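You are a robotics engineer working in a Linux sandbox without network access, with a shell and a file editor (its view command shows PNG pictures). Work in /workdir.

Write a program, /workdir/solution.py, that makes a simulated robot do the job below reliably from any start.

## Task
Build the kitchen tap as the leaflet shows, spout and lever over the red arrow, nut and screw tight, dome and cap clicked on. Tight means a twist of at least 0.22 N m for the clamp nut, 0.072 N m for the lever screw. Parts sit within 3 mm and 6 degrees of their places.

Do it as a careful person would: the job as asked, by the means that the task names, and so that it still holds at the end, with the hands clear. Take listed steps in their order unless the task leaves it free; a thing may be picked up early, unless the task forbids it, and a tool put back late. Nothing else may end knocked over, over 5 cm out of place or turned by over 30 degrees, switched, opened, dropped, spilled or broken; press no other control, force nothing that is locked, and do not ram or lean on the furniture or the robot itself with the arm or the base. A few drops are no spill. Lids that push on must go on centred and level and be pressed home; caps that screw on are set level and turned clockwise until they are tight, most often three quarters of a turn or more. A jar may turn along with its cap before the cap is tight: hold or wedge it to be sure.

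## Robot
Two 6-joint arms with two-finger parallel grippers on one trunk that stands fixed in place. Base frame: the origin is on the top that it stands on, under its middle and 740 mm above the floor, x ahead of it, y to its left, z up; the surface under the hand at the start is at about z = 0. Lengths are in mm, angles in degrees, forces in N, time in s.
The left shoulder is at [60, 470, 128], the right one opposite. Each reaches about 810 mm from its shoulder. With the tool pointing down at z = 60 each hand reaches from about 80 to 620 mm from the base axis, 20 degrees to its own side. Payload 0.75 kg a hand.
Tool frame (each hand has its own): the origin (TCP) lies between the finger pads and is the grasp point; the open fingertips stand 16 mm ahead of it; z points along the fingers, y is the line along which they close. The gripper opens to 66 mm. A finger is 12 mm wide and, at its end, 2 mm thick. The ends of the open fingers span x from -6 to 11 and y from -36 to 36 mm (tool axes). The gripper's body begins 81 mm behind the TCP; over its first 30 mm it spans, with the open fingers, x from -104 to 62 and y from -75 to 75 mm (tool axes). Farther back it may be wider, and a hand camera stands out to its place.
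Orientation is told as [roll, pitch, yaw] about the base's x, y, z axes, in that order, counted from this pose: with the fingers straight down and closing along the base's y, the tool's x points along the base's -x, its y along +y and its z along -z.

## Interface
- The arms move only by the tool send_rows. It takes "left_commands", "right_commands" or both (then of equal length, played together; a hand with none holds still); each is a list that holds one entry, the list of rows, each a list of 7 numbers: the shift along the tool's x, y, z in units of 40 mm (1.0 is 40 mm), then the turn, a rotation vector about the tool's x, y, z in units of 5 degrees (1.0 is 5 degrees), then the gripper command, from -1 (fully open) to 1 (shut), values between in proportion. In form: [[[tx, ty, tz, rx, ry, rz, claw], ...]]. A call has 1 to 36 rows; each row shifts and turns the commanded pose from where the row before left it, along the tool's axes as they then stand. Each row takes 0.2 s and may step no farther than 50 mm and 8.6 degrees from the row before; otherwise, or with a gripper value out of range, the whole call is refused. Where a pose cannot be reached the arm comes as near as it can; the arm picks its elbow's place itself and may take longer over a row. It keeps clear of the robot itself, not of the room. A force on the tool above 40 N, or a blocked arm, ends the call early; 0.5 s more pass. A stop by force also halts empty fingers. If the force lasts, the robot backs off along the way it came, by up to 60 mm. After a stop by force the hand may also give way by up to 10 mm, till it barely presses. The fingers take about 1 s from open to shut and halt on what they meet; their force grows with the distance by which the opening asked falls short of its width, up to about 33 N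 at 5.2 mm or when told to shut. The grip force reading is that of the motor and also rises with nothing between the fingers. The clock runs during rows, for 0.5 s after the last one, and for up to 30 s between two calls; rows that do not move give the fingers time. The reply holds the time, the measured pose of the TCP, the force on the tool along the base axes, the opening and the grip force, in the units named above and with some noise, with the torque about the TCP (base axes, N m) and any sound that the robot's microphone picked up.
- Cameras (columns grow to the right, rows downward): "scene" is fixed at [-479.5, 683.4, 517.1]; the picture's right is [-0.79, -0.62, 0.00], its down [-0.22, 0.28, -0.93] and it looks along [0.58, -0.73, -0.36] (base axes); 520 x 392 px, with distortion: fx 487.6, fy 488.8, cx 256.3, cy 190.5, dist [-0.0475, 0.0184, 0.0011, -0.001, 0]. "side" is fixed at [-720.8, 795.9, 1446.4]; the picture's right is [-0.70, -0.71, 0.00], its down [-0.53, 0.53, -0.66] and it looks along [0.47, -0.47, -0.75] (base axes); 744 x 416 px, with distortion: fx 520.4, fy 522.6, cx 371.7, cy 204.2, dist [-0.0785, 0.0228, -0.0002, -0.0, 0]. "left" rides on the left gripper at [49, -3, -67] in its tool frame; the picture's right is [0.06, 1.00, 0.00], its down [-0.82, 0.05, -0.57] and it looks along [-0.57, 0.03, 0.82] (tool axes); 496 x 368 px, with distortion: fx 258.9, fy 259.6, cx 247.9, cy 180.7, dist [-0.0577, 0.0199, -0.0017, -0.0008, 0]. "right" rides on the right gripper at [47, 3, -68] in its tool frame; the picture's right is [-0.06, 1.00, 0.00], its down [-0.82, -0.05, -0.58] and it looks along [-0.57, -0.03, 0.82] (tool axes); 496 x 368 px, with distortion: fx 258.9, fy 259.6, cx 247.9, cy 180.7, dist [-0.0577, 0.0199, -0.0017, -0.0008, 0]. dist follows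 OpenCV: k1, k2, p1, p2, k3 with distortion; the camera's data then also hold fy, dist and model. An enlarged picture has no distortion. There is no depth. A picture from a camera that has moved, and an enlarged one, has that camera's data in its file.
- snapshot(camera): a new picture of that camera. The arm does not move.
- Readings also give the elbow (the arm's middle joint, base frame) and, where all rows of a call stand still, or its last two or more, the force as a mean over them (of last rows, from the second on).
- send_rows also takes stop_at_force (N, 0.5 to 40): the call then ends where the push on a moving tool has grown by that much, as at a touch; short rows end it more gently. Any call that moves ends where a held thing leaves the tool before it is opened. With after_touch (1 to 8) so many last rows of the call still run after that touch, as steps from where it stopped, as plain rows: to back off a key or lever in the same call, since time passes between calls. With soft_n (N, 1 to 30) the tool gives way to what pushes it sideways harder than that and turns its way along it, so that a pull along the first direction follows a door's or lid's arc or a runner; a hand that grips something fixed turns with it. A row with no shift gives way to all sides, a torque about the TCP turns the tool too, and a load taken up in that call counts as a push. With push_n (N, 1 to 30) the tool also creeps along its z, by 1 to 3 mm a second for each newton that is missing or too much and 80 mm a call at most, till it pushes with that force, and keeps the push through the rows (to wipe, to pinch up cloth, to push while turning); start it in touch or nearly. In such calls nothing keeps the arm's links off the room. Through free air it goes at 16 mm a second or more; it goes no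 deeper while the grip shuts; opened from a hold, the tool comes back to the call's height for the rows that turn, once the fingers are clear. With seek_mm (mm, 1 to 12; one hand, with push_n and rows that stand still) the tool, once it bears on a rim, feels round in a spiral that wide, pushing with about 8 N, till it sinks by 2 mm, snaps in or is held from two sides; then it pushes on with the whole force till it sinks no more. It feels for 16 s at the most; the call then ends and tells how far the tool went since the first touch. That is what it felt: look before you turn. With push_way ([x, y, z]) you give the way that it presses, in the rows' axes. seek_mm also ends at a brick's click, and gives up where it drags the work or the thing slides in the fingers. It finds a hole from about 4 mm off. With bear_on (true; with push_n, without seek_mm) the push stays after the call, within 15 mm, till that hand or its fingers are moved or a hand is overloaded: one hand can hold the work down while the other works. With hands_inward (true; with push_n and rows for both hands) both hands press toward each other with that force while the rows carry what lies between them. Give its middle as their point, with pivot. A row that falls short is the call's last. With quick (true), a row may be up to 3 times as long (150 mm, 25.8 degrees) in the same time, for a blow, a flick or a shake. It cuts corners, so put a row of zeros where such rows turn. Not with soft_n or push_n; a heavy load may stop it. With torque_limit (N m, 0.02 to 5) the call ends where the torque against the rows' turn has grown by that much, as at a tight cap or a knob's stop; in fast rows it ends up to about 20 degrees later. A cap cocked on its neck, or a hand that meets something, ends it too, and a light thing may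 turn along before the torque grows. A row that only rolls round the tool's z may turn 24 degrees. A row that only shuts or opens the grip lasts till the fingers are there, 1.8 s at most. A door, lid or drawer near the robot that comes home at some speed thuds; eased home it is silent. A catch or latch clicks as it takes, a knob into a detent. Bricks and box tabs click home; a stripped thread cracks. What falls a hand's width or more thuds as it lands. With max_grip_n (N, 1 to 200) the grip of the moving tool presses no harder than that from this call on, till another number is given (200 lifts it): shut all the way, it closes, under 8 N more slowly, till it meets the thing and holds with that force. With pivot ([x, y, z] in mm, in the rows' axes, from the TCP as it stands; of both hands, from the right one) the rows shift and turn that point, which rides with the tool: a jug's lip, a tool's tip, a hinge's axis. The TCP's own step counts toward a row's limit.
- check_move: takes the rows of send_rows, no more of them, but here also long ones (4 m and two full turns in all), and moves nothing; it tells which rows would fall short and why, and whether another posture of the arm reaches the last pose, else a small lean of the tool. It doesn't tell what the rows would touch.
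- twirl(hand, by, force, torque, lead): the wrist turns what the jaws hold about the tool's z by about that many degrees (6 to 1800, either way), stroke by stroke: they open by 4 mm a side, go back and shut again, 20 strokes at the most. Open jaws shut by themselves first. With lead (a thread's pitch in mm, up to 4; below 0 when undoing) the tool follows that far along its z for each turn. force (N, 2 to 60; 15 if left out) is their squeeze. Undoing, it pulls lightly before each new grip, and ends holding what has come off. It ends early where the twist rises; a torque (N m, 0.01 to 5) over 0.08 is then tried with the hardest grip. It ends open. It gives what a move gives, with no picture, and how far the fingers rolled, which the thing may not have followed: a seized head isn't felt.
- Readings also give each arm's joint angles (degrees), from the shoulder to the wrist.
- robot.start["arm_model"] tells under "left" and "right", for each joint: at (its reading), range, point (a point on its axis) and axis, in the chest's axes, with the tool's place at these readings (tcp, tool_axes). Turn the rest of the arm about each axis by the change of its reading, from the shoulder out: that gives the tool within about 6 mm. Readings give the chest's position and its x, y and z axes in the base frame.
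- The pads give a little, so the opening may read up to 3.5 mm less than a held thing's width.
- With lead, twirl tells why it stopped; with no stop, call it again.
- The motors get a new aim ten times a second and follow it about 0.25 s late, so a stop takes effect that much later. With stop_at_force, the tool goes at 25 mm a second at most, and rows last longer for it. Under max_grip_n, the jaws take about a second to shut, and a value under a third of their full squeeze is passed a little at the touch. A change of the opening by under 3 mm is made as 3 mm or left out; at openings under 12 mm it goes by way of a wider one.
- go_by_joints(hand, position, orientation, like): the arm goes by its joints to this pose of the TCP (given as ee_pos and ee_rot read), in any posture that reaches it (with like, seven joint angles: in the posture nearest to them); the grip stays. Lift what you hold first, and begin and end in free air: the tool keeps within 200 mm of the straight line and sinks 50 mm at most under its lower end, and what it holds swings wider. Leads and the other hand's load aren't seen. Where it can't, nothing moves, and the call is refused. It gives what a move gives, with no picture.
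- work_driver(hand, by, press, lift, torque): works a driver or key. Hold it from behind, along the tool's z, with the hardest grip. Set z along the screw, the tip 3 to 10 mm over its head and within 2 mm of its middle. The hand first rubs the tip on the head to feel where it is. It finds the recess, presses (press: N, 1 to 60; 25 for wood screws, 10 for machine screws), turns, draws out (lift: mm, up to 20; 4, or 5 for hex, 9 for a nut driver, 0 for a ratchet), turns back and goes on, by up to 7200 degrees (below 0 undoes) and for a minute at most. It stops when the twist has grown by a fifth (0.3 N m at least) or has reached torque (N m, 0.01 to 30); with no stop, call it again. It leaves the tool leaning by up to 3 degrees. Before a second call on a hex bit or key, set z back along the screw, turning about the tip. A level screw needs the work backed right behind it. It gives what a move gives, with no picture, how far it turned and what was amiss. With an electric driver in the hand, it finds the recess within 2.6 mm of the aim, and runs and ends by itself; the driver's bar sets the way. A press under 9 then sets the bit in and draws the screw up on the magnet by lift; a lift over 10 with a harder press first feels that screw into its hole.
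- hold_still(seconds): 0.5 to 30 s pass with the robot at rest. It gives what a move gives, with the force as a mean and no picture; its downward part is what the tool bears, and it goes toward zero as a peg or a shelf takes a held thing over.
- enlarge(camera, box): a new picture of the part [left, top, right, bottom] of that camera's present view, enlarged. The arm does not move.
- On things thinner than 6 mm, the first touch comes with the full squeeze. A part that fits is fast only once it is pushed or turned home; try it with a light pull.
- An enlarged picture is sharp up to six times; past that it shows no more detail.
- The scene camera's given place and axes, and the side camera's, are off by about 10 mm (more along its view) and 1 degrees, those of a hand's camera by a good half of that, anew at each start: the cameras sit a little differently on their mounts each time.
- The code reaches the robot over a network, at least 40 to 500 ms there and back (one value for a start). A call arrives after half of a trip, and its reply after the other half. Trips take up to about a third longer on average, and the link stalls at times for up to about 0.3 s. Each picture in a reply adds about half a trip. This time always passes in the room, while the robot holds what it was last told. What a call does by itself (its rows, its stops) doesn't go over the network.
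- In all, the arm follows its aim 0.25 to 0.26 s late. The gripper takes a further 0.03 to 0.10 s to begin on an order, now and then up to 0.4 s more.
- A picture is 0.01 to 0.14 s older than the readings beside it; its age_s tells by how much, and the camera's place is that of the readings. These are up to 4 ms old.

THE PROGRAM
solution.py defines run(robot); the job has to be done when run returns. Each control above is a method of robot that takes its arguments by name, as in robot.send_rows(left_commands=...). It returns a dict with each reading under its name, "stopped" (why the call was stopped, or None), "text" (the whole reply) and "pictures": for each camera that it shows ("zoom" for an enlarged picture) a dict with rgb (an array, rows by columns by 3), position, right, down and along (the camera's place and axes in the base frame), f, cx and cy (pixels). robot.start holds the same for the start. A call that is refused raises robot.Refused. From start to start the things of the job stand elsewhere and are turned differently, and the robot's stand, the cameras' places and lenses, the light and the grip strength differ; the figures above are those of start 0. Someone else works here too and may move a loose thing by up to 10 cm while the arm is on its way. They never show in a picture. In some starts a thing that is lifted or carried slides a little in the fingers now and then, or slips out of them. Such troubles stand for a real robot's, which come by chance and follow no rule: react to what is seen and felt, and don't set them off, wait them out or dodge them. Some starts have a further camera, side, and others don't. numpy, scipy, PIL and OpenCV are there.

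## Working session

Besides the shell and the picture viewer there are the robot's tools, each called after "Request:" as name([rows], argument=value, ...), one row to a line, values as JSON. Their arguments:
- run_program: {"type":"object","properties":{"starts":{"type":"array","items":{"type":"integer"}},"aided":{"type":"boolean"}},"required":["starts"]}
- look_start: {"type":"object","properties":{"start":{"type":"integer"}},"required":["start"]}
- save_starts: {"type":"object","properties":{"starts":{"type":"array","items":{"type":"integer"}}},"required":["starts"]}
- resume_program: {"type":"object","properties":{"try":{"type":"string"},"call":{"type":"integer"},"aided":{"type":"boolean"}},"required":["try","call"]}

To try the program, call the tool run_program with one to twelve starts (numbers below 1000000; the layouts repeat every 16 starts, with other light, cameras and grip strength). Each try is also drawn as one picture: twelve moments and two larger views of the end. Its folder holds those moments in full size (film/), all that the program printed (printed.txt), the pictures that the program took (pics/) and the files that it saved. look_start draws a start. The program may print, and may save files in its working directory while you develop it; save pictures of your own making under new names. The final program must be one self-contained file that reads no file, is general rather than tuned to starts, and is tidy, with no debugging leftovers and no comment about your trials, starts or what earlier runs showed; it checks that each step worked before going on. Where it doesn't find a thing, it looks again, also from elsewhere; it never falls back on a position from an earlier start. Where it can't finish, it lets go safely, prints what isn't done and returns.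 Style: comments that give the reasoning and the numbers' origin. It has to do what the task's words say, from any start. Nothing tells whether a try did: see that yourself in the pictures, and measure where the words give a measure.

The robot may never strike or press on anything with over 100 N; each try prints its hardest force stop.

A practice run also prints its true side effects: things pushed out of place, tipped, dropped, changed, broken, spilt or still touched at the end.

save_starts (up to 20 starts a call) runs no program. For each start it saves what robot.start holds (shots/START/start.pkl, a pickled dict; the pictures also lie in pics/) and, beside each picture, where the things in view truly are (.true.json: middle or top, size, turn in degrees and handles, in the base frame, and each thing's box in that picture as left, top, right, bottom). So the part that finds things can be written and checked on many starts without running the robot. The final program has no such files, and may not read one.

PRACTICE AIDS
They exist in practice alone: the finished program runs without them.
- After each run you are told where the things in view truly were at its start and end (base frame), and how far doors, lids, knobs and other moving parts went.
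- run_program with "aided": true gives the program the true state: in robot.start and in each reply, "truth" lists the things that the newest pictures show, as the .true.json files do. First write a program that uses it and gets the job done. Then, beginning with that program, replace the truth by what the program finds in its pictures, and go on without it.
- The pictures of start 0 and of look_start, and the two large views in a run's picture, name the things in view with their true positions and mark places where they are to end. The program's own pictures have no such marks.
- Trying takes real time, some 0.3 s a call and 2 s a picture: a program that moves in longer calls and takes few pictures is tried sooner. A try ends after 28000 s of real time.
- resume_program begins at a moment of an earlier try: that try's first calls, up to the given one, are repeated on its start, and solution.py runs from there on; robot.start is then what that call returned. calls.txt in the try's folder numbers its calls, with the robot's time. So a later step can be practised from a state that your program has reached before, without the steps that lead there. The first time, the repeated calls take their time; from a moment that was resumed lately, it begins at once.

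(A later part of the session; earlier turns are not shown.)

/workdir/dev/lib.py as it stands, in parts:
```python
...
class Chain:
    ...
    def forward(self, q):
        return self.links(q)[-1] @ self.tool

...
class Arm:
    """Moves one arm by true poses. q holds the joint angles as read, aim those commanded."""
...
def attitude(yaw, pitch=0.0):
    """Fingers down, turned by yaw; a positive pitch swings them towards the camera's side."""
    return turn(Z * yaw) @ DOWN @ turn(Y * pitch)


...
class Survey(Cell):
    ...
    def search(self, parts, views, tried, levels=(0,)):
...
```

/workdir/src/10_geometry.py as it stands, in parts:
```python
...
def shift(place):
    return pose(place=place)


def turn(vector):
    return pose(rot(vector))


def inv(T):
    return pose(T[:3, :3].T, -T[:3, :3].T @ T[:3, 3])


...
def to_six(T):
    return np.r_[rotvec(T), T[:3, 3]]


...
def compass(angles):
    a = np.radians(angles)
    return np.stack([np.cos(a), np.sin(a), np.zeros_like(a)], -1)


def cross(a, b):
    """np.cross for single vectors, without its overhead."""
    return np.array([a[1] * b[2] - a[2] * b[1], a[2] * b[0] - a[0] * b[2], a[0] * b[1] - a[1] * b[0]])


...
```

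```bash
cd /workdir && cat src/60_room.py src/70_cell.py
```

```text
# ---------------------------------------------------------------- keeping clear of things

@functools.lru_cache(None)
def hand_balls(opening):
    """The hand as balls (x, y, z, radius); those far from the tips are padded, since they stray more."""
    balls = [(55, 0, -75, 18), (35, 0, -80, 14), (-50, 0, -125, 22), (-100, 12, -127, 36), (-100, -12, -127, 36)]
    balls += [(0, y, -97, 24) for y in range(-60, 61, 20)] + [(0, 0, z, 42) for z in (-125, -160, -200)]
    for back in (1, 4, 8, 13, 19, 27, 37, 49, 62, 76):
        (far, inner, z), _, (near, outer, _), _ = finger_section(opening, back)
        near, half = near + 0.13 * back, (outer - inner) / 2
        for x in np.linspace(far + half, near - half, 4):
            balls += [(x, side * (inner + half), z, half + 0.07 * back) for side in (1, -1)]
    return np.array(balls, float)


def arm_balls(arm, q, opening, load=None):
    """Centres and radii of balls round the forearm, the hand and the points that it carries."""
    links = arm.chain.links(q + arm.zeros)
    elbow, wrist = (apply(arm.base @ links[k], arm.chain.points[k]) for k in (2, 4))
    balls = hand_balls(round(opening))
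    if load is not None:
        balls = np.vstack([balls, np.c_[load, np.ones(len(load))]])
    centres = apply(arm.base @ links[-1] @ arm.chain.tool, balls[:, :3])
    return np.vstack([centres, np.linspace(elbow, wrist, 10)]), np.r_[balls[:, 3], np.full(10, 38)]


def load_of(part, held):
    return None if part is None else apply(held, part.skin[::max(1, len(part.skin) // 150)])


class Room:
    """Everything that an arm must not touch, as a cloud of points over the bench."""

    def __init__(self, cloud):
        self.tree = cKDTree(cloud)

    def distance(self, points, limit=80):
        return np.minimum(self.tree.query(points, distance_upper_bound=limit)[0], limit)

    def gap(self, arm, q, opening, load=None, bench=True):
        centres, radii = arm_balls(arm, q, opening, load)
        free = self.distance(centres) - radii
        above = (centres[:, 2] - radii)[bench | (radii > 6)]  # fingertips have to come down to the bench
        return min(free.min(), above.min())

    def gap_along(self, arm, path, load):
        gaps = []
        for a, b in zip(path, path[1:]):
            count = 2 + int(np.abs(b - a) @ [10, 10, 8, 4, 4, 2] / 25)  # mm that the hand moves per degree
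            gaps += [self.gap(arm, q, arm.width, load) for q in np.linspace(a, b, count)]
        return min(gaps)

    def route(self, arm, end):
        """Up, across and down, at the lowest height that leaves room for the arm's 20 mm of play."""
        load, routes = load_of(arm.part, arm.held), []
        for height in (0, 110, 160, 210, 250, 290, 330, 380):
            up, down = raised(arm, arm.q, height), raised(arm, end, height)[::-1]
            gap = min(self.gap_along(arm, [up[-1], down[0]], load),
                      self.gap_along(arm, [arm.q] + up, load) + 22, self.gap_along(arm, down + [end], load) + 22)
            routes.append((gap - height / 100, up[1:] + down))
            if gap > 22:
                return routes[-1][1]
        gap, path = max(routes, key=lambda route: route[0])
        if gap < 4:
            raise Trouble(f"the {arm.side} arm has no clear way")
        return path


def raised(arm, q, height, step=40):
    """Joint angles from q up to a height: straight up while that is in reach, then by the shoulder."""
    path = [q]
    while len(path) < 12 and (T := arm.tool_at(path[-1]))[2, 3] < height - 5:
        rise = min(step, height - T[2, 3])
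        q = arm.solve(shift(Z * rise) @ T)
        path.append(path[-1] - SHOULDER * rise / 9 if q is None else q)
    return path


def effort(a, b):
    """Roughly the seconds between two postures."""
    return (np.abs(a - b) * [1.6, 1.6, 1.3, 1, 1, 1]).max() / 36


def attitude(yaw, pitch=0.0):
    """Fingers down, turned by yaw; a positive pitch swings them towards the camera's side."""
    return turn(Z * yaw) @ DOWN @ turn(Y * pitch)


def viewpoints(arm, target, distance, pitch):
    """Postures that have the target in the upper half of the picture, where the fingers never are."""
    sight = apply(arm.mount, distance * unit(np.array([0, -0.2, 1])))
    for yaw in range(0, 360, 15):
        q = arm.solve(shift(target) @ attitude(yaw, pitch) @ shift(-sight), spare=6)
        if q is not None and q[2] > 30 and abs(q[3]) < 80:
            yield q


PLUMB = 24  # the pitch at which such a viewpoint is straight above its target


# ---------------------------------------------------------------- the two arms on their bench

# Spots from above which the hand cameras, between them, see all of the bench that is in reach.
LOOKOUTS = np.array([(x, side * y) for side in (1, -1)
                     for x, y in ((400, 110), (190, 90), (130, 260), (390, 320), (540, 230))])


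def grid(xs, ys, zs):
    return np.stack(np.meshgrid(xs, ys, zs, indexing="ij"), -1).reshape(-1, 3).astype(float)


def robot_cloud(arms):
    """The post in the middle, which leans backwards, and the arms' feet."""
    pieces = [Prism(52, 0, 50, ""), Prism(40, 50, 120, ""), Prism(22, 0, 500, "", frame=shift(Z * 100) @ turn(Y * -15))]
    for arm in arms:
        foot = shift(arm.chain.shoulder * [1, 1, 0])
        pieces += [Prism(radius, 0, height, "", frame=foot) for radius, height in ((108, 8), (68, 85), (55, 170))]
    return np.vstack([piece.skin()[::2] for piece in pieces])


class Cell:
    """What is known of the bench, and how the arms get about on it."""

    def __init__(self, robot):
        self.robot = robot
        self.arms = [Arm(robot, "left"), Arm(robot, "right")]
        self.body = robot_cloud(self.arms)
        # Until the bench has been seen, the hands stay as high as they start, and higher over its far end.
        ys = np.arange(-600, 600, 20)
        self.clutter = np.vstack([grid(np.arange(0, 520, 20), ys, 215), grid(np.arange(520, 800, 20), ys, 270)])
        self.calibration = self.busy = None
        self.places, self.last_seen = {}, {}  # the pose of each part found; where a missing one was
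        self.overviews, self.details = [], []

    @property
    def stand(self):
        return self.calibration.stand

    def nearest(self, place):
        return sorted(self.arms, key=lambda arm: np.linalg.norm(arm.chain.shoulder - place))

    def other(self, arm):
        return self.arms[arm is self.arms[0]]

    def home(self, part):
        return self.stand @ shift(Z * part.seat)

    def room(self, but=None, built=(), at_tap=False, clutter=True):
        """What is in the way, but for one part; with some parts as if built on, or without the tap's column."""
        places = self.places | {part: self.home(part) for part in built}
        skins = [apply(T @ turn(Z * yaw), part.skin) for part, T in places.items() if part is not but
                 for yaw in ((0, -3, 3) if part is SPOUT else (0,))]  # the spout swivels as the work goes on
        cloud = np.vstack([self.body] + [self.clutter] * clutter + skins)
        if self.calibration:  # the slab is sunk a little, so that fingertips can come down on it
            cloud = np.vstack([cloud, apply(self.stand, np.vstack([SLAB.skin() - 3 * Z, BODY.skin()]))])
        if at_tap:
            cloud = cloud[np.linalg.norm(cloud[:, :2] - self.stand[:2, 3], axis=1) > np.where(cloud[:, 2] > 52, 31, 60)]
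        return Room(cloud)

    def drive(self, arm, q):
        if arm is not self.busy:  # a stop of one arm also resets the other one's command
            self.busy = arm
            arm.resync()
        arm.follow(self.room().route(arm, q))

    def park(self, arm):
        """Fold an arm up in front of its own shoulder, out of the other one's way."""
        parked = np.array([8.0, -22, 0, 0, 0, 0]) + [0, 0, 95, 0, 100, 0]
        if np.abs(arm.q - parked)[:3].max() > 8:
            self.drive(arm, parked)

    def travel(self, arm, q):
        if arm.tool_at(q)[1, 3] * np.sign(arm.chain.shoulder[1]) < 380:
            self.park(self.other(arm))
        self.drive(arm, q)

    def clear_viewpoints(self, arm, target, distances, pitches):
        """Viewpoints with room for the arm, in the order of these pitches and distances, then by nearness."""
        room, load = self.room(), load_of(arm.part, arm.held)
        for pitch, distance in itertools.product(pitches, distances):
            for q in sorted(viewpoints(arm, target, distance, pitch), key=lambda q: effort(q, arm.q)):
                if room.gap(arm, q, FULL_OPENING, load) > 25:
                    yield q

    def face(self, target, distances, pitches):
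        """Take an arm to where it sees the target. Returns that arm, or None."""
        for arm in self.nearest(target):
            for q in self.clear_viewpoints(arm, target, distances, pitches):
                arm.opening = FULL_OPENING
                self.travel(arm, q)
                return arm
        return None

    def tour(self, arm, target, distances, pitches, count):
        """Whole pictures of a target, from postures as unlike each other as can be."""
        options = np.array(list(self.clear_viewpoints(arm, target, distances, pitches)))
        chosen = [arm.q]
        for _ in range(min(count, len(options))):
            apart = np.linalg.norm((options[:, None] - chosen) * [3, 2, 1.5, 1, 1.5, 0.6], axis=2).min(1)
            chosen.append(options[apart.argmax()])
        for q in sorted(chosen[1:], key=lambda q: q[5] * -np.sign(arm.q[5])):
            self.travel(arm, q)
            yield arm.picture((0, 0), (1, 1))

    def scan(self, spots):
        """From high over each spot, keep one whole picture, and return four enlarged enough to show a screw."""
        details = []
        for spot in spots:
            if arm := self.face(np.r_[spot, 0], (365, 400), PLUMB + np.array([0, -8, 8, -18, 18])):
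                self.overviews.append(arm.picture((0, 0), (1, 1)))
                details += [arm.picture(corner, np.add(corner, 0.46)) for corner in itertools.product((0.07, 0.47), (0, 0.4))]
        return details

    def views_of_red(self):
        """Further pictures of each red patch so far, from several sides."""
        for middle in [middle for view in self.overviews for middle in red_patches(view)]:
            yield from self.tour(self.nearest(middle)[0], middle, (330,), (PLUMB, 8), 3)

    def find_stand(self):
        for view in itertools.chain(self.overviews, self.views_of_red()):
            found = spot_stand(view)
            if found is not None:
                self.calibration = Calibration(self.arms, pose(rot(Z * heading(found)), found[:3, 3] * [1, 1, 0]))
                self.calibration.add_stand(view, 30)
                return
        raise Trouble("the stand with the tap body is nowhere in sight")

    def calibrate(self, arm, distances, pitches, count):
        good = 0
        for overview in self.tour(arm, apply(self.stand, Z * 80), distances, pitches, count):
            self.overviews.append(overview)
            view = arm.look(apply(self.stand, np.vstack([SLAB.hull[4:], BODY.hull])), 25 if good < 2 else 8)
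            good += self.calibration.add_stand(view, 70 if good < 3 else 20)

    def get_bearings(self):
        self.details = self.scan(LOOKOUTS)
        self.find_stand()
        for arm in self.arms[::-1]:
            any(self.calibration.add_fingers(view, 36) for view in self.overviews if view.arm is arm)
            for _ in range(4):
                if self.calibration.add_fingers(arm.look(apply(arm.tool, finger_outline(arm.width).points), 4), 8):
                    break
                self.calibrate(arm, (300, 360), (-10, 10, 30), 1)
            self.calibrate(arm, (280, 340, 400), (-15, 0, 15, 30), 6)
```

```bash
cd /workdir && cat src/00_head.py src/72_bench.py src/75_survey.py
```

```text
"""Builds the kitchen tap: base ring, spout, slip ring, cartridge, clamp nut, dome, lever, screw, cap.

The parts fit with about 1 mm of play, while the arms' readings are off by several. So the program
first looks at the tap's stand from many postures, and solves for each arm's errors. It then maps
the bench and finds the parts by their outlines. The arm nearer to the tap fits them all, and the
other one brings what lies too far off. Each part is measured before it is taken, in the fingers
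and on the tap; one that was moved, slipped or fell over is sought again and stood up.

The wrist turns the nut and the screw till they bear more than the twist that is asked. The screw
is turned by the fingers, since neither arm reaches high enough to hold the driver over it.

Sizes of parts and of the hand are measured from pictures. Lengths are mm, angles degrees, forces N.
"""
import collections
import contextlib
import copy
import functools
import itertools
import math

import cv2
import numpy as np
from scipy import ndimage
from scipy.spatial import cKDTree
from scipy.spatial.transform import Rotation


# ---------------------------------------------------------------- the bench, from many pictures

BENCH_CORNER, BENCH_SIZE = np.array([-40, -560]), np.array([760, 1120])  # as far as the arms reach
CUBE = np.array([5, 5, 8])  # the grain of the map of obstacles
TALLEST = 216  # the driver in its holder; only the leaflet is higher
LEAFLET_SIDE, LEAFLET_TOP, LEAFLET_SLOPE = 212, 266, 0.56  # an A3 sheet that leans back by 30 degrees


def tint(view):
    """The ratio of blue to red, which shadows hardly change."""
    r, _, b = np.log(view.smooth() + 3).transpose(2, 0, 1)
    return b - r


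def carve(views, cubes, known):
    """For each cube, how many pictures show the bare bench through it, and how many an unknown thing."""
    votes = np.zeros((3, len(cubes)), np.uint8)
    for arm in {view.arm for view in views}:
        own = [view for view in views if view.arm is arm]
        counts, tints = np.histogram(np.concatenate([tint(v)[v.fingers() == 0] for v in own]), np.arange(-1, 1, 0.02))
        bench = tints[ndimage.gaussian_filter1d(counts * 1.0, 3).argmax()]
        for view in own:
            bare = np.abs(tint(view) - bench) < 0.17  # half of the way to grey
            kind = np.where(cv2.erode(cv2.medianBlur(bare.astype(np.uint8), 5), None), 1, 2)
            solids = [apply(inv(view.camera), solid) for solid in known]
            covered = view.mask_of([solid for solid in solids if solid[:, 2].min() > 20])
            kind[(view.fingers() | cv2.dilate(covered, None, iterations=4)) > 0] = 0
            for first in range(0, len(cubes), 50000):  # in batches, to save memory
                at = np.round(view.project(cubes[first:first + 50000])).astype(int)
                seen = np.flatnonzero(view.shows(at))
                votes[kind[at[seen, 1], at[seen, 0]], first + seen] += 1
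    return votes[1:]


def find_leaflet(floor, bare, covered):
    """The middle of the leaflet's foot, with x to its back: a line with bare bench before and beside it."""
    patch = grid(*[np.arange(-55, 56) * CUBE[0]] * 2, 0).reshape(111, 111, 3)
    options = []
    for yaw in range(0, 360, 2):
        behind, along, _ = np.moveaxis(patch @ rot(Z * yaw), -1, 0)
        under, round_it = ((np.abs(along) < LEAFLET_SIDE + more) & (behind > -more) & (behind < 40) for more in (0, 30))
        round_it &= ~under
        votes = cv2.filter2D(covered * 1.0 - bare, -1, under / under.sum() - round_it / round_it.sum(),
                             borderType=cv2.BORDER_CONSTANT) * (floor @ compass(yaw) > 0)  # it faces the robot
        options.append((votes.max(), yaw, shift(floor.reshape(-1, 3)[votes.argmax()]) @ turn(Z * yaw)))
    score, _, foot = max(options)
    return foot if score > 1.2 else None  # a perfect match has 2


def map_clutter(views, known, body):
    """Points on all that stands on the bench besides the known solids and the robot, and where parts can lie."""
    axes = [np.arange(low, high, step) for low, high, step in
            zip(np.r_[BENCH_CORNER, 0], np.r_[BENCH_CORNER + BENCH_SIZE, TALLEST + 1], CUBE)]
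    cubes = grid(*axes).reshape(*map(len, axes), 3)
    through, stopped = carve(views, cubes.reshape(-1, 3), known).reshape(2, *cubes.shape[:3])
    filled, floor = through <= stopped / 8, cubes[:, :, 0]  # one picture in nine may err; what none shows is filled
    bare = ~filled[..., 0]
    top = cv2.fillConvexPoly(np.zeros(bare.shape, np.uint8), cv2.convexHull(np.argwhere(bare)[:, ::-1]), 1) > 0
    wall = grid(floor[top, 0].max(), axes[1][::4], np.arange(0, 700, 20))  # may stand right behind the bench
    top = ndimage.binary_erosion(top, iterations=3) & (Room(body * [1, 1, 0]).distance(floor) > 20)
    leaflet, face = find_leaflet(floor, bare, ~bare & (stopped[..., 0] > 0)), np.zeros((0, 3))
    if leaflet is not None:
        face = grid(0, np.linspace(-LEAFLET_SIDE, LEAFLET_SIDE, 54), np.linspace(0, LEAFLET_TOP, 36))
        face = apply(leaflet, face + X * face[:, 2:] * LEAFLET_SLOPE)
        behind, along, _ = np.moveaxis(apply(inv(leaflet), floor), -1, 0)
        top &= (behind < -8) | (np.abs(along) > LEAFLET_SIDE + 10 + np.where(bare, 0, behind / 2))
    filled[..., 0] &= top & ndimage.binary_closing(~bare & (stopped[..., 0] > 0), iterations=3)  # also under a part
    for level in range(1, filled.shape[2]):  # nothing floats, or juts out past its own foot
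        filled[..., level] &= filled[..., 0] & ndimage.binary_dilation(filled[..., level - 1])
    # Paint marks are flat, but carve no better than low blocks. Both are sunk a little, so that they
    # keep parts from being put there, yet not fingers from coming down. What is under 20 mm wide counts so.
    solid = filled & ndimage.binary_opening(filled[..., 0], np.ones((5, 5)))[..., None]
    return np.vstack([wall, face, cubes[solid & ~ndimage.binary_erosion(solid)], floor[filled[..., 0]] - 3 * Z]), top


def edge_field(image, seen):
    """Each pixel's edge as a vector at twice its angle, so that light on dark adds to dark on light."""
    dy, dx = (cv2.Sobel(image, -1, *d) / 8 for d in ((1, 0), (0, 1)))
    xx, xy, yy = (np.einsum("ijk,ijk->ij", a, b) for a, b in ((dx, dx), (dx, dy), (dy, dy)))
    strongest = cv2.dilate(xx + yy, None) + 25 * max(0.5, np.median((xx + yy)[seen]))
    return np.dstack([xx - yy, 2 * xy]) / strongest[..., None]


def specks(image, seen):
    """How far each pixel is unlike its surroundings, and how far darker, which paint and scratches never are."""
    around = cv2.medianBlur(image.astype(np.uint8), 27) + 0.5
    off = (image - around) / (around.mean(-1, keepdims=True) + 2)
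    return np.dstack([3 * np.linalg.norm(off, axis=-1), -6 * off.mean(-1)]).clip(0, 1)


def laid_over(views, measure, height):
    """The mean of a measure over pictures warped as if from straight above, a pixel to the mm.

    They agree only on what lies at the height for which they are warped.
    """
    total = np.zeros((*BENCH_SIZE, 3), np.float32)
    for view in views:
        corners = view.on_level(grid((0, 1), (0, 1), 0)[:, :2] * view.size, height)[:, :2] - BENCH_CORNER
        low, high = (c.clip(0, BENCH_SIZE - 1).astype(int) for c in (corners.min(0), corners.max(0)))
        lens = np.c_[X * view.f, Y * view.f, np.r_[view.centre, 1]]
        warp = lens @ inv(view.camera)[:3] @ shift(np.r_[BENCH_CORNER + low, height])[:, [1, 0, 3]]
        flat, seen = (cv2.warpPerspective(image, warp, (high + 1 - low)[::-1], flags=cv2.WARP_INVERSE_MAP | cv2.INTER_LINEAR)
                      for image in (view.smooth(), 255 - 255 * view.fingers()))
        seen = cv2.erode(seen, None) == 255
        if seen.any():
            total[low[0]:high[0] + 1, low[1]:high[1] + 1] += np.dstack([measure(flat, seen), seen]) * seen[..., None]
    return cv2.split(total[..., :2] / (total[..., 2:] + 0.2))


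def likelihood(views, part, rest):
    """For each place on the bench, how much it looks as if the part lay there so."""
    def weighed(field, *kernels):
        return [cv2.filter2D(layer, -1, kernel) for layer, kernel in zip(field, kernels)]

    (x, y), votes = np.mgrid[-32:33, -32:33], 0
    if part is SCREW:  # a speck of 19 by 7 mm with some shadow, on plain ground
        field = laid_over(views, specks, rest[2, 3])
        for c, s, _ in compass(np.arange(0, 180, 20)):
            off = np.hypot((np.abs(x * c + y * s) - 6).clip(0), y * c - x * s)
            core, wider, ground = (m / m.sum() for m in (off < 3.5, off < 5.5, np.abs(off - 8.5) < 2.5))
            unlike, darker = weighed(field, core - 1.5 * ground, wider - ground)
            votes = np.maximum(votes, np.minimum(unlike, 0.4) + 2 * np.minimum(darker, 0.15))
        return votes
    rims = [(np.linalg.norm(piece.rim[0], axis=1).mean(), apply(rest, Z * piece.high)[2])
            for piece in part.pieces if "top" in piece.edges and len(piece.corners) >= 12]
    for radius, height in rims:
        ring, twice = np.exp(-0.5 * (np.hypot(x, y) - radius) ** 2), 2 * np.arctan2(y, x)
        votes += sum(weighed(laid_over(views, edge_field, height), ring * np.cos(twice), ring * np.sin(twice)))
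    return votes / sum(2 * np.pi * radius for radius, _ in rims)


def likely_places(views, part, levels):
    """Scores and places where the part may lie. True places mostly score over 0.65."""
    for level, rest in itertools.product(levels, part.rests):
        votes = likelihood(views, part, shift(Z * level) @ rest)
        for at in np.argwhere((votes > 0.4) & (votes == cv2.dilate(votes, np.ones((21, 21))))):
            yield votes[tuple(at)], np.r_[BENCH_CORNER + at, level]


def changed_places(views, known, room):
    """Scores and places where the bench was bare, but no longer is."""
    floor = grid(*[np.arange(low, low + size, 5) for low, size in zip(BENCH_CORNER, BENCH_SIZE)], 12)
    through, stopped = carve(views, floor, known)
    votes = cv2.GaussianBlur(((stopped > through) & (room.distance(floor) > 18)).reshape(BENCH_SIZE // 5) * 0.65, (0, 0), 2)
    for at in np.flatnonzero((votes > 0.18) & (votes == cv2.dilate(votes, np.ones((7, 7))))):  # the cap gives 0.25
        yield votes.flat[at], floor[at] * [1, 1, 0]


# ---------------------------------------------------------------- finding the parts

LYING = [0.7, 0.7, 10, 10, 10, 1.5]  # how far a part on the bench may be from a guess: degrees, then mm
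LEANING = [5, 5, 10, 10, 10, 3]


def same_way(part, T, like):
    """Of the poses in which the part looks the same as in T, the one turned most like the other."""
    angle = swing(T[:3, 2], T[:3, 0], like[:3, 0])
    return T @ turn(Z * (angle - (wrap(angle, part.period) if part.period else 0)))


def over(place, part, T):
    """A pose shifted level till the part's mark is over a place."""
    return shift((place - apply(T, part.mark)) * [1, 1, 0]) @ T


def fit_screw(view, guesses, reach):
    """A lying screw's edges mirror the bench, but its thread and facets stand out as a patch of fine detail."""
    view = view.reduced(guesses[0][:3, 3], SCREW.detail)
    overlay = Overlay(view, view.camera, SCREW.outline, view.fingers())
    span, shown = int(reach / SCREW.detail), 1 - overlay.hidden
    detail = cv2.GaussianBlur(((overlay.image - cv2.GaussianBlur(overlay.image, (0, 0), 1.2)) ** 2).sum(-1), (0, 0), 1)
    detail = np.pad(detail / (detail + 36 * max(0.1, np.median(detail))), span)
    likeness, best = 0, guesses[0]
    for T in guesses:
        drawn = view.mask_of([apply(overlay.to_camera @ T, solid) for solid in SCREW.solids])
        apart = cv2.distanceTransform(1 - drawn, cv2.DIST_L2, 3)
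        core, ground = (apart < 1.5) * shown, (np.abs(apart - 6) < 4) * shown
        if core.sum() > 400:  # a third of it
            x, y, w, h = cv2.boundingRect(core | ground)
            pattern = (core / core.sum() - ground / ground.sum())[y:y + h, x:x + w].astype(np.float32)
            votes = cv2.matchTemplate(detail[y:y + h + 2 * span, x:x + w + 2 * span], pattern, cv2.TM_CCORR)
            _, score, _, at = cv2.minMaxLoc(votes)
            if score > likeness:
                mark = apply(T, SCREW.mark)
                likeness, best = score, over(view.on_level(view.project(mark) + at - span, mark[2]), SCREW, T)
    fit = refine([overlay], best, best, [0.7, 0.7, 4, 0.5, 0.5, 0.5], (3, 2, 1.5))
    return fit._replace(share=min(1.4 * likeness, fit.share + 0.2))  # scaled to match the other parts' shares


def stripes(view, poses):
    """How plainly the spout's tube shows at each pose: its back mirrors the ceiling, its flanks the bench."""
    light, scores = np.where(view.fingers(SPOUT), np.nan, np.log(view.smooth()[..., 0] + 3)), []
    for T in poses:
        tube = T @ SPOUT.pieces[1].frame
        spine = apply(tube, grid(0, 0, np.arange(50, 170, 4)))
        sight = unit(view.camera[:3, 3] - spine)
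        back, aside = spine + 10 * unit(sight + Z), unit(np.cross(tube[:3, 2], sight))
        at = view.project(back[:, None] + aside[:, None] * np.arange(-11.5, 12)[:, None]).astype(np.float32)
        left, near, far, right = cv2.remap(light, at, None, cv2.INTER_LINEAR, borderValue=np.nan).reshape(-1, 4, 6).mean(2).T
        contrast = np.tanh(2 * (near - left)) + np.tanh(2 * (far - right))
        scores.append(np.nansum(contrast) / 2 / len(spine))
    return np.array(scores)


def swung(part, T, yaws):
    """The pose turned by each of these angles about the upright through the part's mark."""
    return [over(apply(T, part.mark), part, turn(Z * yaw) @ T) for yaw in yaws]


def aimed(view, T, reach):
    """The spout's pose, turned onto the stripe of its tube; the outline alone may settle on a highlight."""
    poses = swung(SPOUT, T, np.arange(-reach, reach + 0.1, 0.5))
    scores = stripes(view, poses)
    return poses[scores.argmax()] if scores.max() > 0.3 else None


def by_its_bore(view, T):
    """The cap's pose, turned over if need be; only the bore tells its two faces apart."""
    towards = unit(apply(inv(T), view.camera[:3, 3]))[2]
    if abs(towards) < 0.4:
        return T
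    open_side, shut_side = [T, T @ lying(8.5, 180)][::1 if towards < 0 else -1]
    return open_side if fit_part(view, BORE, [open_side], 1.5, np.ones(6)).share > 0.5 else shut_side


def with_heading(view, part, T):
    """The pose, if the picture also shows which way the part points, or else None."""
    if part is CAP:
        return by_its_bore(view, T)
    if part.toppled(T):
        return T
    if part is SPOUT:
        return aimed(view, T, 15)
    if part is CARTRIDGE:
        poses = [T @ turn(Z * yaw) for yaw in range(0, 360, 90)]  # the stem is square
        keys = [view.mask_of([apply(inv(view.camera) @ P, part.solids[-1])]) for P in poses]
        redness = np.array([(key * (np.log(view.smooth() + 3) @ RED)).sum() / (key.sum() + 1) for key in keys])
        return poses[redness.argmax()] if redness.max() > max(0, np.sort(redness)[-2]) + 0.2 else None
    if part is LEVER:
        counts = [fit_part(view, part, [T @ turn(Z * yaw)], 1, LYING).count for yaw in (0, 120, 240)]
        return T if counts[0] > max(counts[1:]) + 18 else None
    return T


def fit_lying(view, part, guesses):
    if part is SCREW:
        return fit_screw(view, guesses, 10)
    reach, spread = (0.8 * part.span, LEANING) if part.toppled(guesses[0]) else (10, LYING)
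    if part is SPOUT and spread is LYING:
        guesses = [guesses[k] for k in np.argsort(-stripes(view, guesses))[:6]]
    fit = fit_part(view, part, guesses, reach, LYING)
    return max([fit] + [fit_part(view, part, [shift(Z * rise) @ fit.pose], 5, spread) for rise in (-3, 3)], key=worth)


def fit_leaning(view, part, T):
    """The pose of a part that lies about as in T, but has one side up on something."""
    level = T[2, 3] - part.span * lean(T) / 115  # a part that tips on its rim rises by its radius times the angle
    tilts = [shift(Z * (level + part.span * angle / 115)) @ turn(compass(way) * angle)
             for angle in (8, 16) for way in range(0, 360, 30)]
    guesses = [over(apply(T, part.mark), part, tilt @ turn(Z * heading(T))) for tilt in tilts]
    fit = max((fit_part(view, part, guesses[k::3], 15, LEANING) for k in range(3)), key=worth)
    return fit_part(view, part, [fit.pose @ turn(Z * yaw) for yaw in (0, -5, 5, -10, 10)], 3, LEANING)


def best_of(view, fits):
    """The part whose fit is best, and that fit. Parts are taken to lean only if none fits well as it is."""
    if max(fit.share for _, fit in fits) < 0.7:
        leaning = [(part, fit_leaning(view, part, fit.pose)) for part, fit in fits if lean(fit.pose) < 45]
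        fits = fits + [(part, fit) for part, fit in leaning if fit.share > 0.7]
    return max(fits, key=lambda item: item[1].share * (item[1].count > 20))


def identify(view, place, parts, lost=None):
    """Which of these parts lies at a place, and how, or None. The rings are much alike, so the best match counts."""
    def fit_as(part, rests):
        long = part in (SPOUT, LEVER) or 45 < lean(rests[0]) < 135
        yaws = range(0, 360, 5) if long else range(0, part.period or 1, 10)
        return fit_lying(view, part, [T for rest in rests for T in swung(part, over(place, part, shift(place) @ rest), yaws)])

    ways = {part: [part.rests] + [[fall] for fall in part.falls if part is lost] for part in parts}
    part, fit = best_of(view, [(part, max((fit_as(part, rests) for rests in ways[part]), key=worth)) for part in parts])
    return (part, fit.pose) if fit.share > 0.62 and fit.count > 20 else None


def extent(part):
    """How far round its mark a picture has to reach to tell what the part is and how it is turned."""
    return {SPOUT: 130, LEVER: 90, SCREW: 22}.get(part, 42)


class Survey(Cell):
    """Finds the parts: pictures from high up give leads, and a closer look settles each."""

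    def __init__(self, robot):
        super().__init__(robot)
        self.bench_top = None  # where on the bench a part can lie
        self.first_seen = {}

    @property
    def fitter(self):
        """Only the nearer arm reaches the top of the tap with its fingers upright."""
        return self.nearest(self.stand[:3, 3])[0]

    def on_tap(self, part):
        T = self.places.get(part)
        return T is not None and np.linalg.norm((T - self.stand)[:2, 3]) < 5 and T[2, 3] > SLAB_TOP - 3

    def forget(self, part):
        self.last_seen[part] = self.places.pop(part)[:3, 3]

    def lose(self, part, why):
        self.forget(part)
        raise Trouble(f"the {part.name} {why}")

    def solids(self, places):
        return ([apply(T, solid) for part, T in places.items() for solid in part.solids]
                + [apply(self.stand, piece.hull) for piece in (SLAB, BODY)])

    def map_bench(self):
        self.first_seen = self.places | self.first_seen
        clutter, self.bench_top = map_clutter(self.overviews, self.solids(self.first_seen), self.body)
        rests = [np.r_[T[:2, 3], -3] for T in self.first_seen.values() if T[2, 3] > 9]  # hidden under raised parts
        self.clutter = np.vstack([clutter] + rests)

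    def lead(self, part, places, tried):
        """The first of these places that is untried and has room for the part, or None."""
        room = self.room(clutter=part is SCREW)  # the larger parts count as clutter themselves till they are found
        for place in places:
            x, y, level = apply(inv(self.stand), place)
            if (self.bench_top[tuple(((place[:2] - BENCH_CORNER) / CUBE[:2]).astype(int))]
                    and SLAB.holds([(x, y, 1)])[0] == (level > 0) and math.hypot(x, y) > BODY_RADIUS + part.span / 2
                    and min(np.linalg.norm(place - arm.chain.shoulder) for arm in self.arms) < 680  # in reach
                    and room.distance(place + grid(0, 0, np.arange(12, 61, 4))).min() > 10
                    and all(np.linalg.norm(place - other) > 12 for other in tried)):
                return place
        return None

    def inspect(self, place, sought):
        """Look closely at a place, from several sides if need be, and note whichever part lies there."""
        misses, loose = 0, [part for part in PARTS if part is sought or not (part is SCREW or self.on_tap(part))]
        for slant in (0, -12, 10, -22, 20):
            distances = np.arange(170 + extent(sought), 420, 50)
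            middle = place + Z * sought.mark.clip(0)
            if misses < 2 and (arm := self.face(middle, distances, [PLUMB + slant])):
                view = arm.look(middle, extent(sought))
                part, T = identify(view, place, loose, sought if sought in self.first_seen else None) or (None, None)
                if part is None or part.toppled(T) and self.room(part, clutter=False).distance(T[:3, 3]) < 10:
                    misses += 1
                elif extent(part) != extent(sought):
                    sought = part
                elif (T := with_heading(view, part, T)) is not None:
                    self.places[part] = T
                    return

    def search(self, parts, views, tried, levels=(0,)):
        likely = {}
        for part in (part for part in parts if part not in self.places):
            scored = list(likely_places(views, part, levels))
            if part in self.first_seen and part.falls:
                scored += changed_places(views, self.solids(self.places), self.room())
            likely[part] = [place for _, place in sorted(scored, key=lambda item: -item[0])]
        for _ in range(4):
            leads = [(part, place) for part in likely
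                     if part not in self.places and (place := self.lead(part, likely[part], tried)) is not None]
            for part, place in sorted(leads, key=lambda lead: -lead[1][1]):  # one arm's side, then the other's
                if part not in self.places and all(np.linalg.norm(place - other) > 12 for other in tried):
                    tried.append(place)
                    self.last_seen.setdefault(part, place)
                    self.inspect(place, part)
        if self.places.keys() - self.first_seen.keys() - {SCREW}:
            self.map_bench()

    def locate(self, part):
        """If a part is missing, look where it last was, then round the tap, then over all the bench."""
        near, tap = self.last_seen.get(part, self.stand[:3, 3])[:2], self.stand[:2, 3]
        around, tried = 130 * compass(np.arange(45, 360, 90))[:, :2], []
        for spots in ([near], near + around, tap + around, LOOKOUTS, LOOKOUTS * [1, 1.3] + [-60, 0]):
            if part not in self.places:
                self.search([part], self.scan(spots), tried, (0, SLAB_TOP))
        return part in self.places

    def survey(self):
        large = [part for part in PARTS if part is not SCREW]
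        self.map_bench()
        self.search(large, self.details, [])
        for part in large:
            self.locate(part)
        # From above, anything may be as tall as the driver; views from the side tell its true height.
        tall = self.clutter[(self.clutter[:, 2] == 10 * CUBE[2]) & (np.abs(self.clutter[:, 1]) < 440)]
        for _ in range(3):
            if len(tall):
                same = np.linalg.norm(tall - tall[np.abs(tall[:, 1]).argmin()], axis=1) < 140
                middle, tall = tall[same].mean(0), tall[~same]
                self.overviews += self.tour(self.nearest(middle)[0], middle, (260, 330), (-15, 5), 4)
        self.map_bench()
        self.search([SCREW], self.details, [])
        self.locate(SCREW)

    def relook(self, arm, part):
        """Fit a part afresh from where the arm is."""
        T = self.places[part]
        view = arm.look(apply(T, part.corners), 10)
        yaws = (0, -5, 5, -10, 10, -15, 15) if part.period or part is SCREW else (0,)
        _, fit = best_of(view, [(part, fit_lying(view, part, swung(part, T, yaws)))])
        if fit.share < 0.5:
            self.lose(part, "is not where it was")
        self.places[part] = same_way(part, fit.pose, T)
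        if (part is CARTRIDGE or part.toppled(T)) and (seen := with_heading(view, part, self.places[part])) is not None:
            self.places[part] = seen
        if np.linalg.norm(rotvec(inv(T) @ self.places[part])) > 10:
            raise Trouble(f"the {part.name} has turned")
```

```bash
cd /workdir && ls runs | tail -12; grep -n "robot's body" runs/038*start120/trace.txt | head -20; export OMP_NUM_THREADS=1; cd /workdir && PYTHONPATH=$PYTHONPATH:dev timeout 500 python3 dev/t26.py 2>&1 | tail -70
```

```text
036_start116
037_start116
038_start120
038_start121
038_start122
038_start123
038_start124
038_start125
038_start126
038_start127
038_start128
038_start129
76: 236.2   >> send_rows left hand out of reach, approached as far as the arm can: row 10 (row 10: the arm would meet the robot's body; short by 8.0 mm and 1.0 degrees)
84: 241.6   >> send_rows left hand out of reach, approached as far as the arm can: row 2 (row 2: the arm would meet the robot's body; short by 9.0 mm and 0.0 degrees)
92: 247.6   >> send_rows left hand out of reach, approached as far as the arm can: row 5 (row 5: the arm would meet the robot's body; short by 16.0 mm and 0.0 degrees)
102: 258.9   >> send_rows left hand out of reach, approached as far as the arm can: row 6 (row 6: the arm would meet the robot's body; short by 4.0 mm and 0.0 degrees)
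113: 266.2   >> send_rows left hand out of reach, approached as far as the arm can: row 5 (row 5: the arm would meet the robot's body; short by 4.0 mm and 0.0 degrees)
124: 275.5   >> send_rows left hand out of reach, approached as far as the arm can: row 4 (row 4: the arm would meet the robot's body; short by 4.0 mm and 0.0 degrees)
133: 283.6   >> send_rows left hand out of reach, approached as far as the arm can: row 15 (row 15: the arm would meet the robot's body; short by 15.0 mm and 0.0 degrees)
143: 292.6   >> send_rows left hand out of reach, approached as far as the arm can: row 4 (row 4: the arm would meet the robot's body; short by 3.0 mm and 0.0 degrees)
152: 300.9   >> send_rows left hand out of reach, approached as far as the arm can: row 15 (row 15: the arm would meet the robot's body; short by 3.0 mm and 7.0 degrees)
160: 308.6   >> send_rows left hand out of reach, approached as far as the arm can: row 13 (row 13: the arm would meet the robot's body; short by 12.0 mm and 0.0 degrees)
ok   011_start16 254.7 left [ 56. -23. 148.   1.  53. -45.] [221. 124. 124. 188.]
ok   014_start16 240.2 left [ 55. -18. 151.   0.  47. -28.] [210. 123. 120. 184.]
ok   015_start16 237.2 left [ 55. -18. 151.   0.  48. -28.] [209. 121. 119. 183.]
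ok   015_start19 551.2 right [ 63. -10. 144.   1.  45.  80.] [243. 141. 141. 225.]
ok   017_start16 245.6 left [ 55. -18. 151.   0.  47. -29.] [209. 122. 120. 183.]
ok   018_start16 240.2 left [ 55. -18. 151.   0.  47. -29.] [208. 122. 119. 184.]
ok   019_start16 271.3 left [ 55. -18. 151.   0.  47. -29.] [208. 122. 120. 184.]
ok   019_start19 627.7 right [ 64.  -9. 144.   1.  45.  80.] [243. 141. 141. 224.]
ok   019_start22 707.4 right [ 80. -22. 156.  -7.  50.  -4.] [185.  84.  81. 147.]
ok   022_start16 289.6 left [ 55. -18. 151.   0.  47. -28.] [208. 122. 119. 184.]
ok   022_start19 730.7 right [ 64. -10. 144.   1.  45.  80.] [242. 141. 141. 225.]
ok   023_start19 767.8 right [ 63.  -9. 144.   1.  45.  80.] [243. 142. 142. 226.]
ok   023_start36 770.8 right [ 91. -10. 144.   2.  44.  86.] [241. 141. 141. 228.]
ok   023_start41 273.2 left [ 43. -13. 146.   6.  46. -52.] [234. 152. 152. 216.]
ok   023_start42 845.9 right [ 93. -15. 150.   3.  52.  14.] [214. 112. 110. 171.]
ok   024_start48 435.5 left [ 55. -18. 151.   0.  47. -60.] [207. 110. 110. 182.]
ok   024_start51 802.7 right [ 65.  -9. 144.   1.  44. -42.] [243. 168. 165. 228.]
ok   024_start54 983.1 right [ 79. -22. 156.  -6.  50.  -4.] [184.  84.  81. 147.]
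BAD  024_start56 231.9 left [  42.  -31.  150.   -1.   59. -125.] [212.  96.  97. 165.]
BAD  024_start56 237.2 left [  41.  -36.  150.   -1.   62. -125.] [212.  90.  90. 159.]
ok   024_start56 254.6 left [ 40. -21. 156.  -2.  44.  -5.] [185.  96.  91. 165.]
ok   024_start59 917.3 right [ 81. -17. 151.   8.  46.  94.] [206. 102. 102. 184.]
ok   024_start63 1517.3 right [ 17. -21. 155.  -3.  45.  14.] [187.  98.  93. 166.]
ok   025_start52 673.8 right [ 92. -11. 145.   1.  44. 134.] [238. 118. 119. 225.]
ok   025_start57 403.8 left [ 43. -13. 146.   6.  46. -41.] [233. 155. 153. 216.]
ok   025_start58 880.8 right [ 93. -15. 150.   3.  51.  12.] [213. 111. 109. 170.]
ok   025_start69 2995.1 right [ 42. -13. 149.  -2.  45.  29.] [219. 136. 132. 196.]
ok   025_start70 1031.3 right [ 80. -22. 156.  -7.  50.  -3.] [185.  84.  80. 147.]
ok   025_start85 1556.9 right [ 43. -13. 149.  -2.  46.   8.] [219. 127. 123. 194.]
ok   026_start0 119.9 left [  81.  -44.  148.  -24.   68. -101.] [224. 101. 101. 174.]
ok   026_start10 323.4 right [ 97. -25. 157.  -1.  43.  20.] [178.  97.  92. 168.]
ok   026_start13 263.6 right [ 30. -13. 149.   2.  46. -17.] [220. 129. 126. 193.]
ok   026_start4 224.8 right [ 92. -10. 144.   2.  43.   3.] [242. 157. 155. 231.]
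ok   026_start9 123.4 left [  68.  -35.  144.  -20.   64. -100.] [245. 127. 127. 200.]
ok   027_start0 380.5 right [ 94. -16. 150.   1.  46. 128.] [213. 101. 101. 189.]
ok   027_start10 465.2 right [ 97. -25. 157.  -1.  42.  20.] [177.  97.  92. 168.]
ok   027_start12 2324.8 left [ 52.  -3. 146.  74.  17.  91.] [234. 151. 144. 331.]
ok   027_start13 294.8 right [ 30. -13. 149.   1.  46.  -6.] [220. 127. 123. 193.]
ok   027_start4 354.3 right [ 93. -10. 144.   2.  44. -59.] [241. 153. 153. 229.]
ok   027_start9 126.6 left [  68.  -35.  144.  -20.   64. -100.] [244. 126. 126. 199.]
BAD  033_start104 259.4 left [ 39. -30. 150.  -1.  58.  58.] [213.  96.  96. 167.]
BAD  033_start104 265.1 left [ 39. -33. 150.  -1.  60.  57.] [212.  92.  92. 164.]
ok   033_start104 281.6 left [ 39. -21. 156.  -1.  44.  27.] [184. 104.  99. 165.]
ok   033_start105 379.5 left [ 44. -13. 146.   6.  46. -45.] [234. 157. 155. 216.]
ok   033_start107 434.5 left [ 54. -18. 150.   1.  48. -50.] [211. 121. 121. 183.]
ok   034_start111 1765.7 right [ 17. -21. 155.  -3.  44.  21.] [187. 101.  96. 167.]
ok   034_start112 439.4 left [ 55. -19. 151.   0.  47. -31.] [207. 122. 120. 183.]
ok   034_start115 778.7 right [ 63.  -9. 144.   1.  44.  66.] [242. 146. 146. 225.]
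ok   034_start116 865.4 right [ 91. -11. 145.   2.  44. 120.] [239. 141. 143. 226.]
ok   034_start117 1686.7 right [ 42. -13. 149.  -2.  45.  14.] [219. 131. 127. 196.]
ok   034_start118 886.3 right [ 80. -22. 156.  -7.  50.  -3.] [185.  84.  80. 147.]
BAD  038_start120 236.2 left [ 40. -31. 150.  -0.  59. 121.] [213.  97.  97. 166.]
BAD  038_start120 241.6 left [ 38. -34. 150.  -1.  62. 119.] [214.  91.  91. 161.]
BAD  038_start120 247.6 left [ 38. -34. 149.  -1.  63. 104.] [219.  88.  88. 161.]
BAD  038_start120 258.9 left [ 41. -28. 153.  -1.  54. -43.] [200.  99.  98. 165.]
BAD  038_start120 266.2 left [ 40. -28. 152.  -1.  54. -44.] [201.  98.  97. 164.]
BAD  038_start120 275.5 left [ 39. -29. 152.  -1.  56.  45.] [205.  98.  98. 164.]
BAD  038_start120 283.6 left [ 39. -34. 149.  -1.  62. 120.] [217.  92.  92. 161.]
BAD  038_start120 292.6 left [ 39. -29. 152.  -1.  55.  44.] [204.  99.  98. 165.]
BAD  038_start120 300.9 left [ 41. -31. 151.  -1.  58. -50.] [209.  94.  94. 164.]
BAD  038_start120 308.6 left [  41.  -33.  150.   -1.   62. -118.] [216.  92.  92. 161.]
ok   038_start120 260.9 left [ 41. -28. 153.  -1.  54. -43.] [200.  99.  98. 165.]
ok   038_start121 441.5 left [ 44. -13. 146.   6.  46. -60.] [233. 144. 144. 214.]
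ok   038_start122 965.8 right [ 93. -15. 149.   3.  52.  13.] [216. 112. 111. 171.]
ok   038_start123 723.5 right [ 81. -17. 151.   7.  46.  95.] [208. 103. 103. 185.]
ok   038_start125 1775.2 right [ 29. -13. 149.   2.  46.   3.] [220. 127. 123. 193.]
ok   038_start127 1887.3 right [ 16. -21. 155.  -3.  45.  14.] [188.  99.  94. 167.]
ok   038_start128 534.5 left [ 55. -18. 151.   0.  47. -45.] [208. 123. 122. 183.]
[-175. -104.    2. -175. -105. -175.] [175.  70. 178. 175. 126. 175.]
```

```bash
cd /workdir && cat build.py; ls dev; cat dev/x5.py; cat dev/tr.py | head -60
```

```text
import sys,glob
src=''.join(open(f).read() for f in sorted(glob.glob('/workdir/src/*.py')))
open('/workdir/dev/lib.py','w').write(src)
open('/workdir/solution.py','w').write(src+''.join('\n'+open('/workdir/dev/'+f).read() for f in sys.argv[1:]))
aid.py
aims.py
aq.py
base0.py
cr.py
dbg.py
dims.py
ds.py
e1.py
e2.py
e3.py
e4.py
e5.py
ed.py
feas.py
jq.py
jt.py
lib.py
mkres.py
o.sh
off.py
ol.py
plot.py
pv.py
res.py
s.sh
sh.py
slips.py
smoke.py
st1.py
st2.py
st3.py
sv.py
t.sh
t1.py
t10.py
t11.py
t12.py
t13.py
t14.py
t15.py
t16.py
t17.py
t18.py
t19.py
t2.py
t20.py
t21.py
t22.py
t23.py
t24.py
t25.py
t26.py
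t3.py
t4.py
t5.py
t6.py
t7.py
t8.py
t9.py
tr.py
tw.py
tw2.py
tw3.py
x1.py
x2.py
x3.py
x4.py
x5.py
x6.py
x7.py
x8.py
x9.py
trace(Job, 'inspect', 'search', 'survey', 'relook', 'point', 'bearing', 'put_aside', 'clear_away', 'map_bench', 'stand_back')
D.quiet = 0
_log = log
def log(*a):
    if not (D.quiet and str(a[0]).startswith('fit v')): _log(*a)
_bo, _fl, _wh, _id = best_of, fit_lying, with_heading, identify
def fit_lying(*a):
    D.quiet += 1
    try: return _fl(*a)
    finally: D.quiet -= 1
def best_of(view, fits):
    D.quiet += 1
    try: p, f = _bo(view, fits)
    finally: D.quiet -= 1
    D.views[view.index]['fits'] = [(p.name, f.pose, f.share, f.count)]
    log(f'BEST v{view.index}', p.name, short(f), 'mark', r1(apply(f.pose, p.mark)), 'true', tr(p), [(q.name[:4], round(float(g.share), 2)) for q, g in sorted(fits, key=lambda i: -i[1].share)[:3]])
    return p, f
def with_heading(view, part, T):
    D.quiet += 1
    try: r = _wh(view, part, T)
    finally: D.quiet -= 1
    if part.period == 360: log('heading', short(r))
    return r
_lg = Job.let_go
def let_go(c, arm, *a):
    if D.truth and arm.part in (SCREW, CAP) and arm.tool[2, 3] > 100: arm.look([apply(c.stand, Z * 168)], 22); log('pic', len(D.views) - 1, tr(arm.part))
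    _lg(c, arm, *a)
Job.let_go = let_go
_st = Job.straddle
def straddle(c, part, T):
    _st(c, part, T)
    if D.truth and part is SCREW: c.fitter.look([c.home(part)[:3, 3] + Z * 5], 25); log('pic', len(D.views) - 1, tr(part))
Job.straddle = straddle
def main(robot):
    real_run(robot); log('FINAL', [tr(p) for p in (SPOUT, LEVER, SCREW, CAP)], {p.name: round(float(t), 3) for p, t in D.cell.twists.items()}, D.cell.faults)
trace(Job, 'take', 'bring', 'set_down', 'let_go', 'put_on', 'tighten', 'straddle', 'pull_tight', 'recover', 'locate', 'tamp', 'align')
trace(Arm, 'press')
_poise = Arm.poise
def poise(self, T, point):
    n = D.calls; _poise(self, T, point); m = self.miss(T, point); log('poise', r1(apply(T, point)[2]), 'n', D.calls - n, 'miss', r1(m[0]), r1(m[1]), 'F', np.round(self.force))
Arm.poise = poise
_grip = Arm.grip
def grip(self, *a, **k): _grip(self, *a, **k); log('grip', r1(a), k.get('max_grip_n', ''), 'w', self.width, 'F', np.round(self.force), 'tip', r1(apply(self.tool, TIP * Z)))
Arm.grip = grip
_sink = Arm.sink
def sink(self, T, point, step, force):
    n = D.calls; r = _sink(self, T, point, step, force); m = self.miss(T, point)
    log('sink', r1(apply(T, point)[2]), 'n', D.calls - n, 'miss', r1(m[0]), r1(m[1]), 'F', np.round(self.force)); return r
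Arm.sink = sink
_roll = Arm.roll
def roll(self, a, *b, **k):
    r = _roll(self, a, *b, **k); log('roll' if abs(a) > 5 else '. [roll]', r1(a), 'q6', r1(self.q[5]), 'tw', round(self.twist, 3), 'tip', r1(apply(self.tool, TIP * Z) - D.cell.stand[:3, 3]), 'F', np.round(self.force), 'w', self.width); return r
Arm.roll = roll
_ch = Handling.check_hold
def check_hold(self, arm):
    h = arm.held; r = _ch(self, arm); log('hold change', r1(to_six(inv(h) @ arm.held)), 'w', arm.width, 'true', tr(arm.part)); return r
Handling.check_hold = check_hold
_measure = Job.measure
def measure(self, part):
    try: r = _measure(self, part); log('RESULT', part.name, ps(r), tr(part), self.fitter.heard); return r
    except Trouble: log('RESULT', part.name, 'none', tr(part)); raise
Job.measure = measure
_install = Job.install
def install(self, part): log('=====', part.name, tr(part), f'#{D.calls}'); return _install(self, part)
Job.install = install
```

```bash
cd /workdir && cat > dev/x10.py <<'EOF'
import re
def run(robot):
    for side in ("left", "right"):
        arm = Arm(robot, side)
        ch = arm.chain
        sgn = -1 if side == "left" else 1
        first = True
        for waist in ((17, 40, 80) if side == "left" else (40, 80)):
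            for z in (18, 40, 65, 100):
                out = []
                for pitch in (-24, -12, 0, 12):
                    for opening in (66, 20):
                        d = compass(sgn * waist)
                        def P(r):
                            T = shift(ch.shoulder * [1, 1, 0] + d * r + Z * z) @ turn(cross(Z, d) * -pitch) @ attitude(sgn * waist + 30)
                            return T
                        poses = [ch.forward(arm.q), shift(Z * 100) @ P(300), P(260)] + [P(r) for r in range(220, 90, -4)]
                        rows = [np.r_[s[3:] / 40, s[:3] / 5, 1 - 2 * opening / 66].tolist() for s in (to_six(inv(a) @ b) for a, b in zip(poses, poses[1:]))]
                        try:
                            t = robot.check_move(**{side + "_commands": [rows]})["text"]
                        except robot.Refused as e:
                            t = "REF " + str(e)
                        if first: print(t[:600]); first = False
                        m = re.search(r"rows? (\d+)", t)
                        out.append((220 - 4 * (int(m[1]) - 3), "B" if "body" in t[:250] else "?") if m else t[:40])
                print(side, waist, z, out)
EOF
python3 build.py x10.py
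```

```text
(no output)
```

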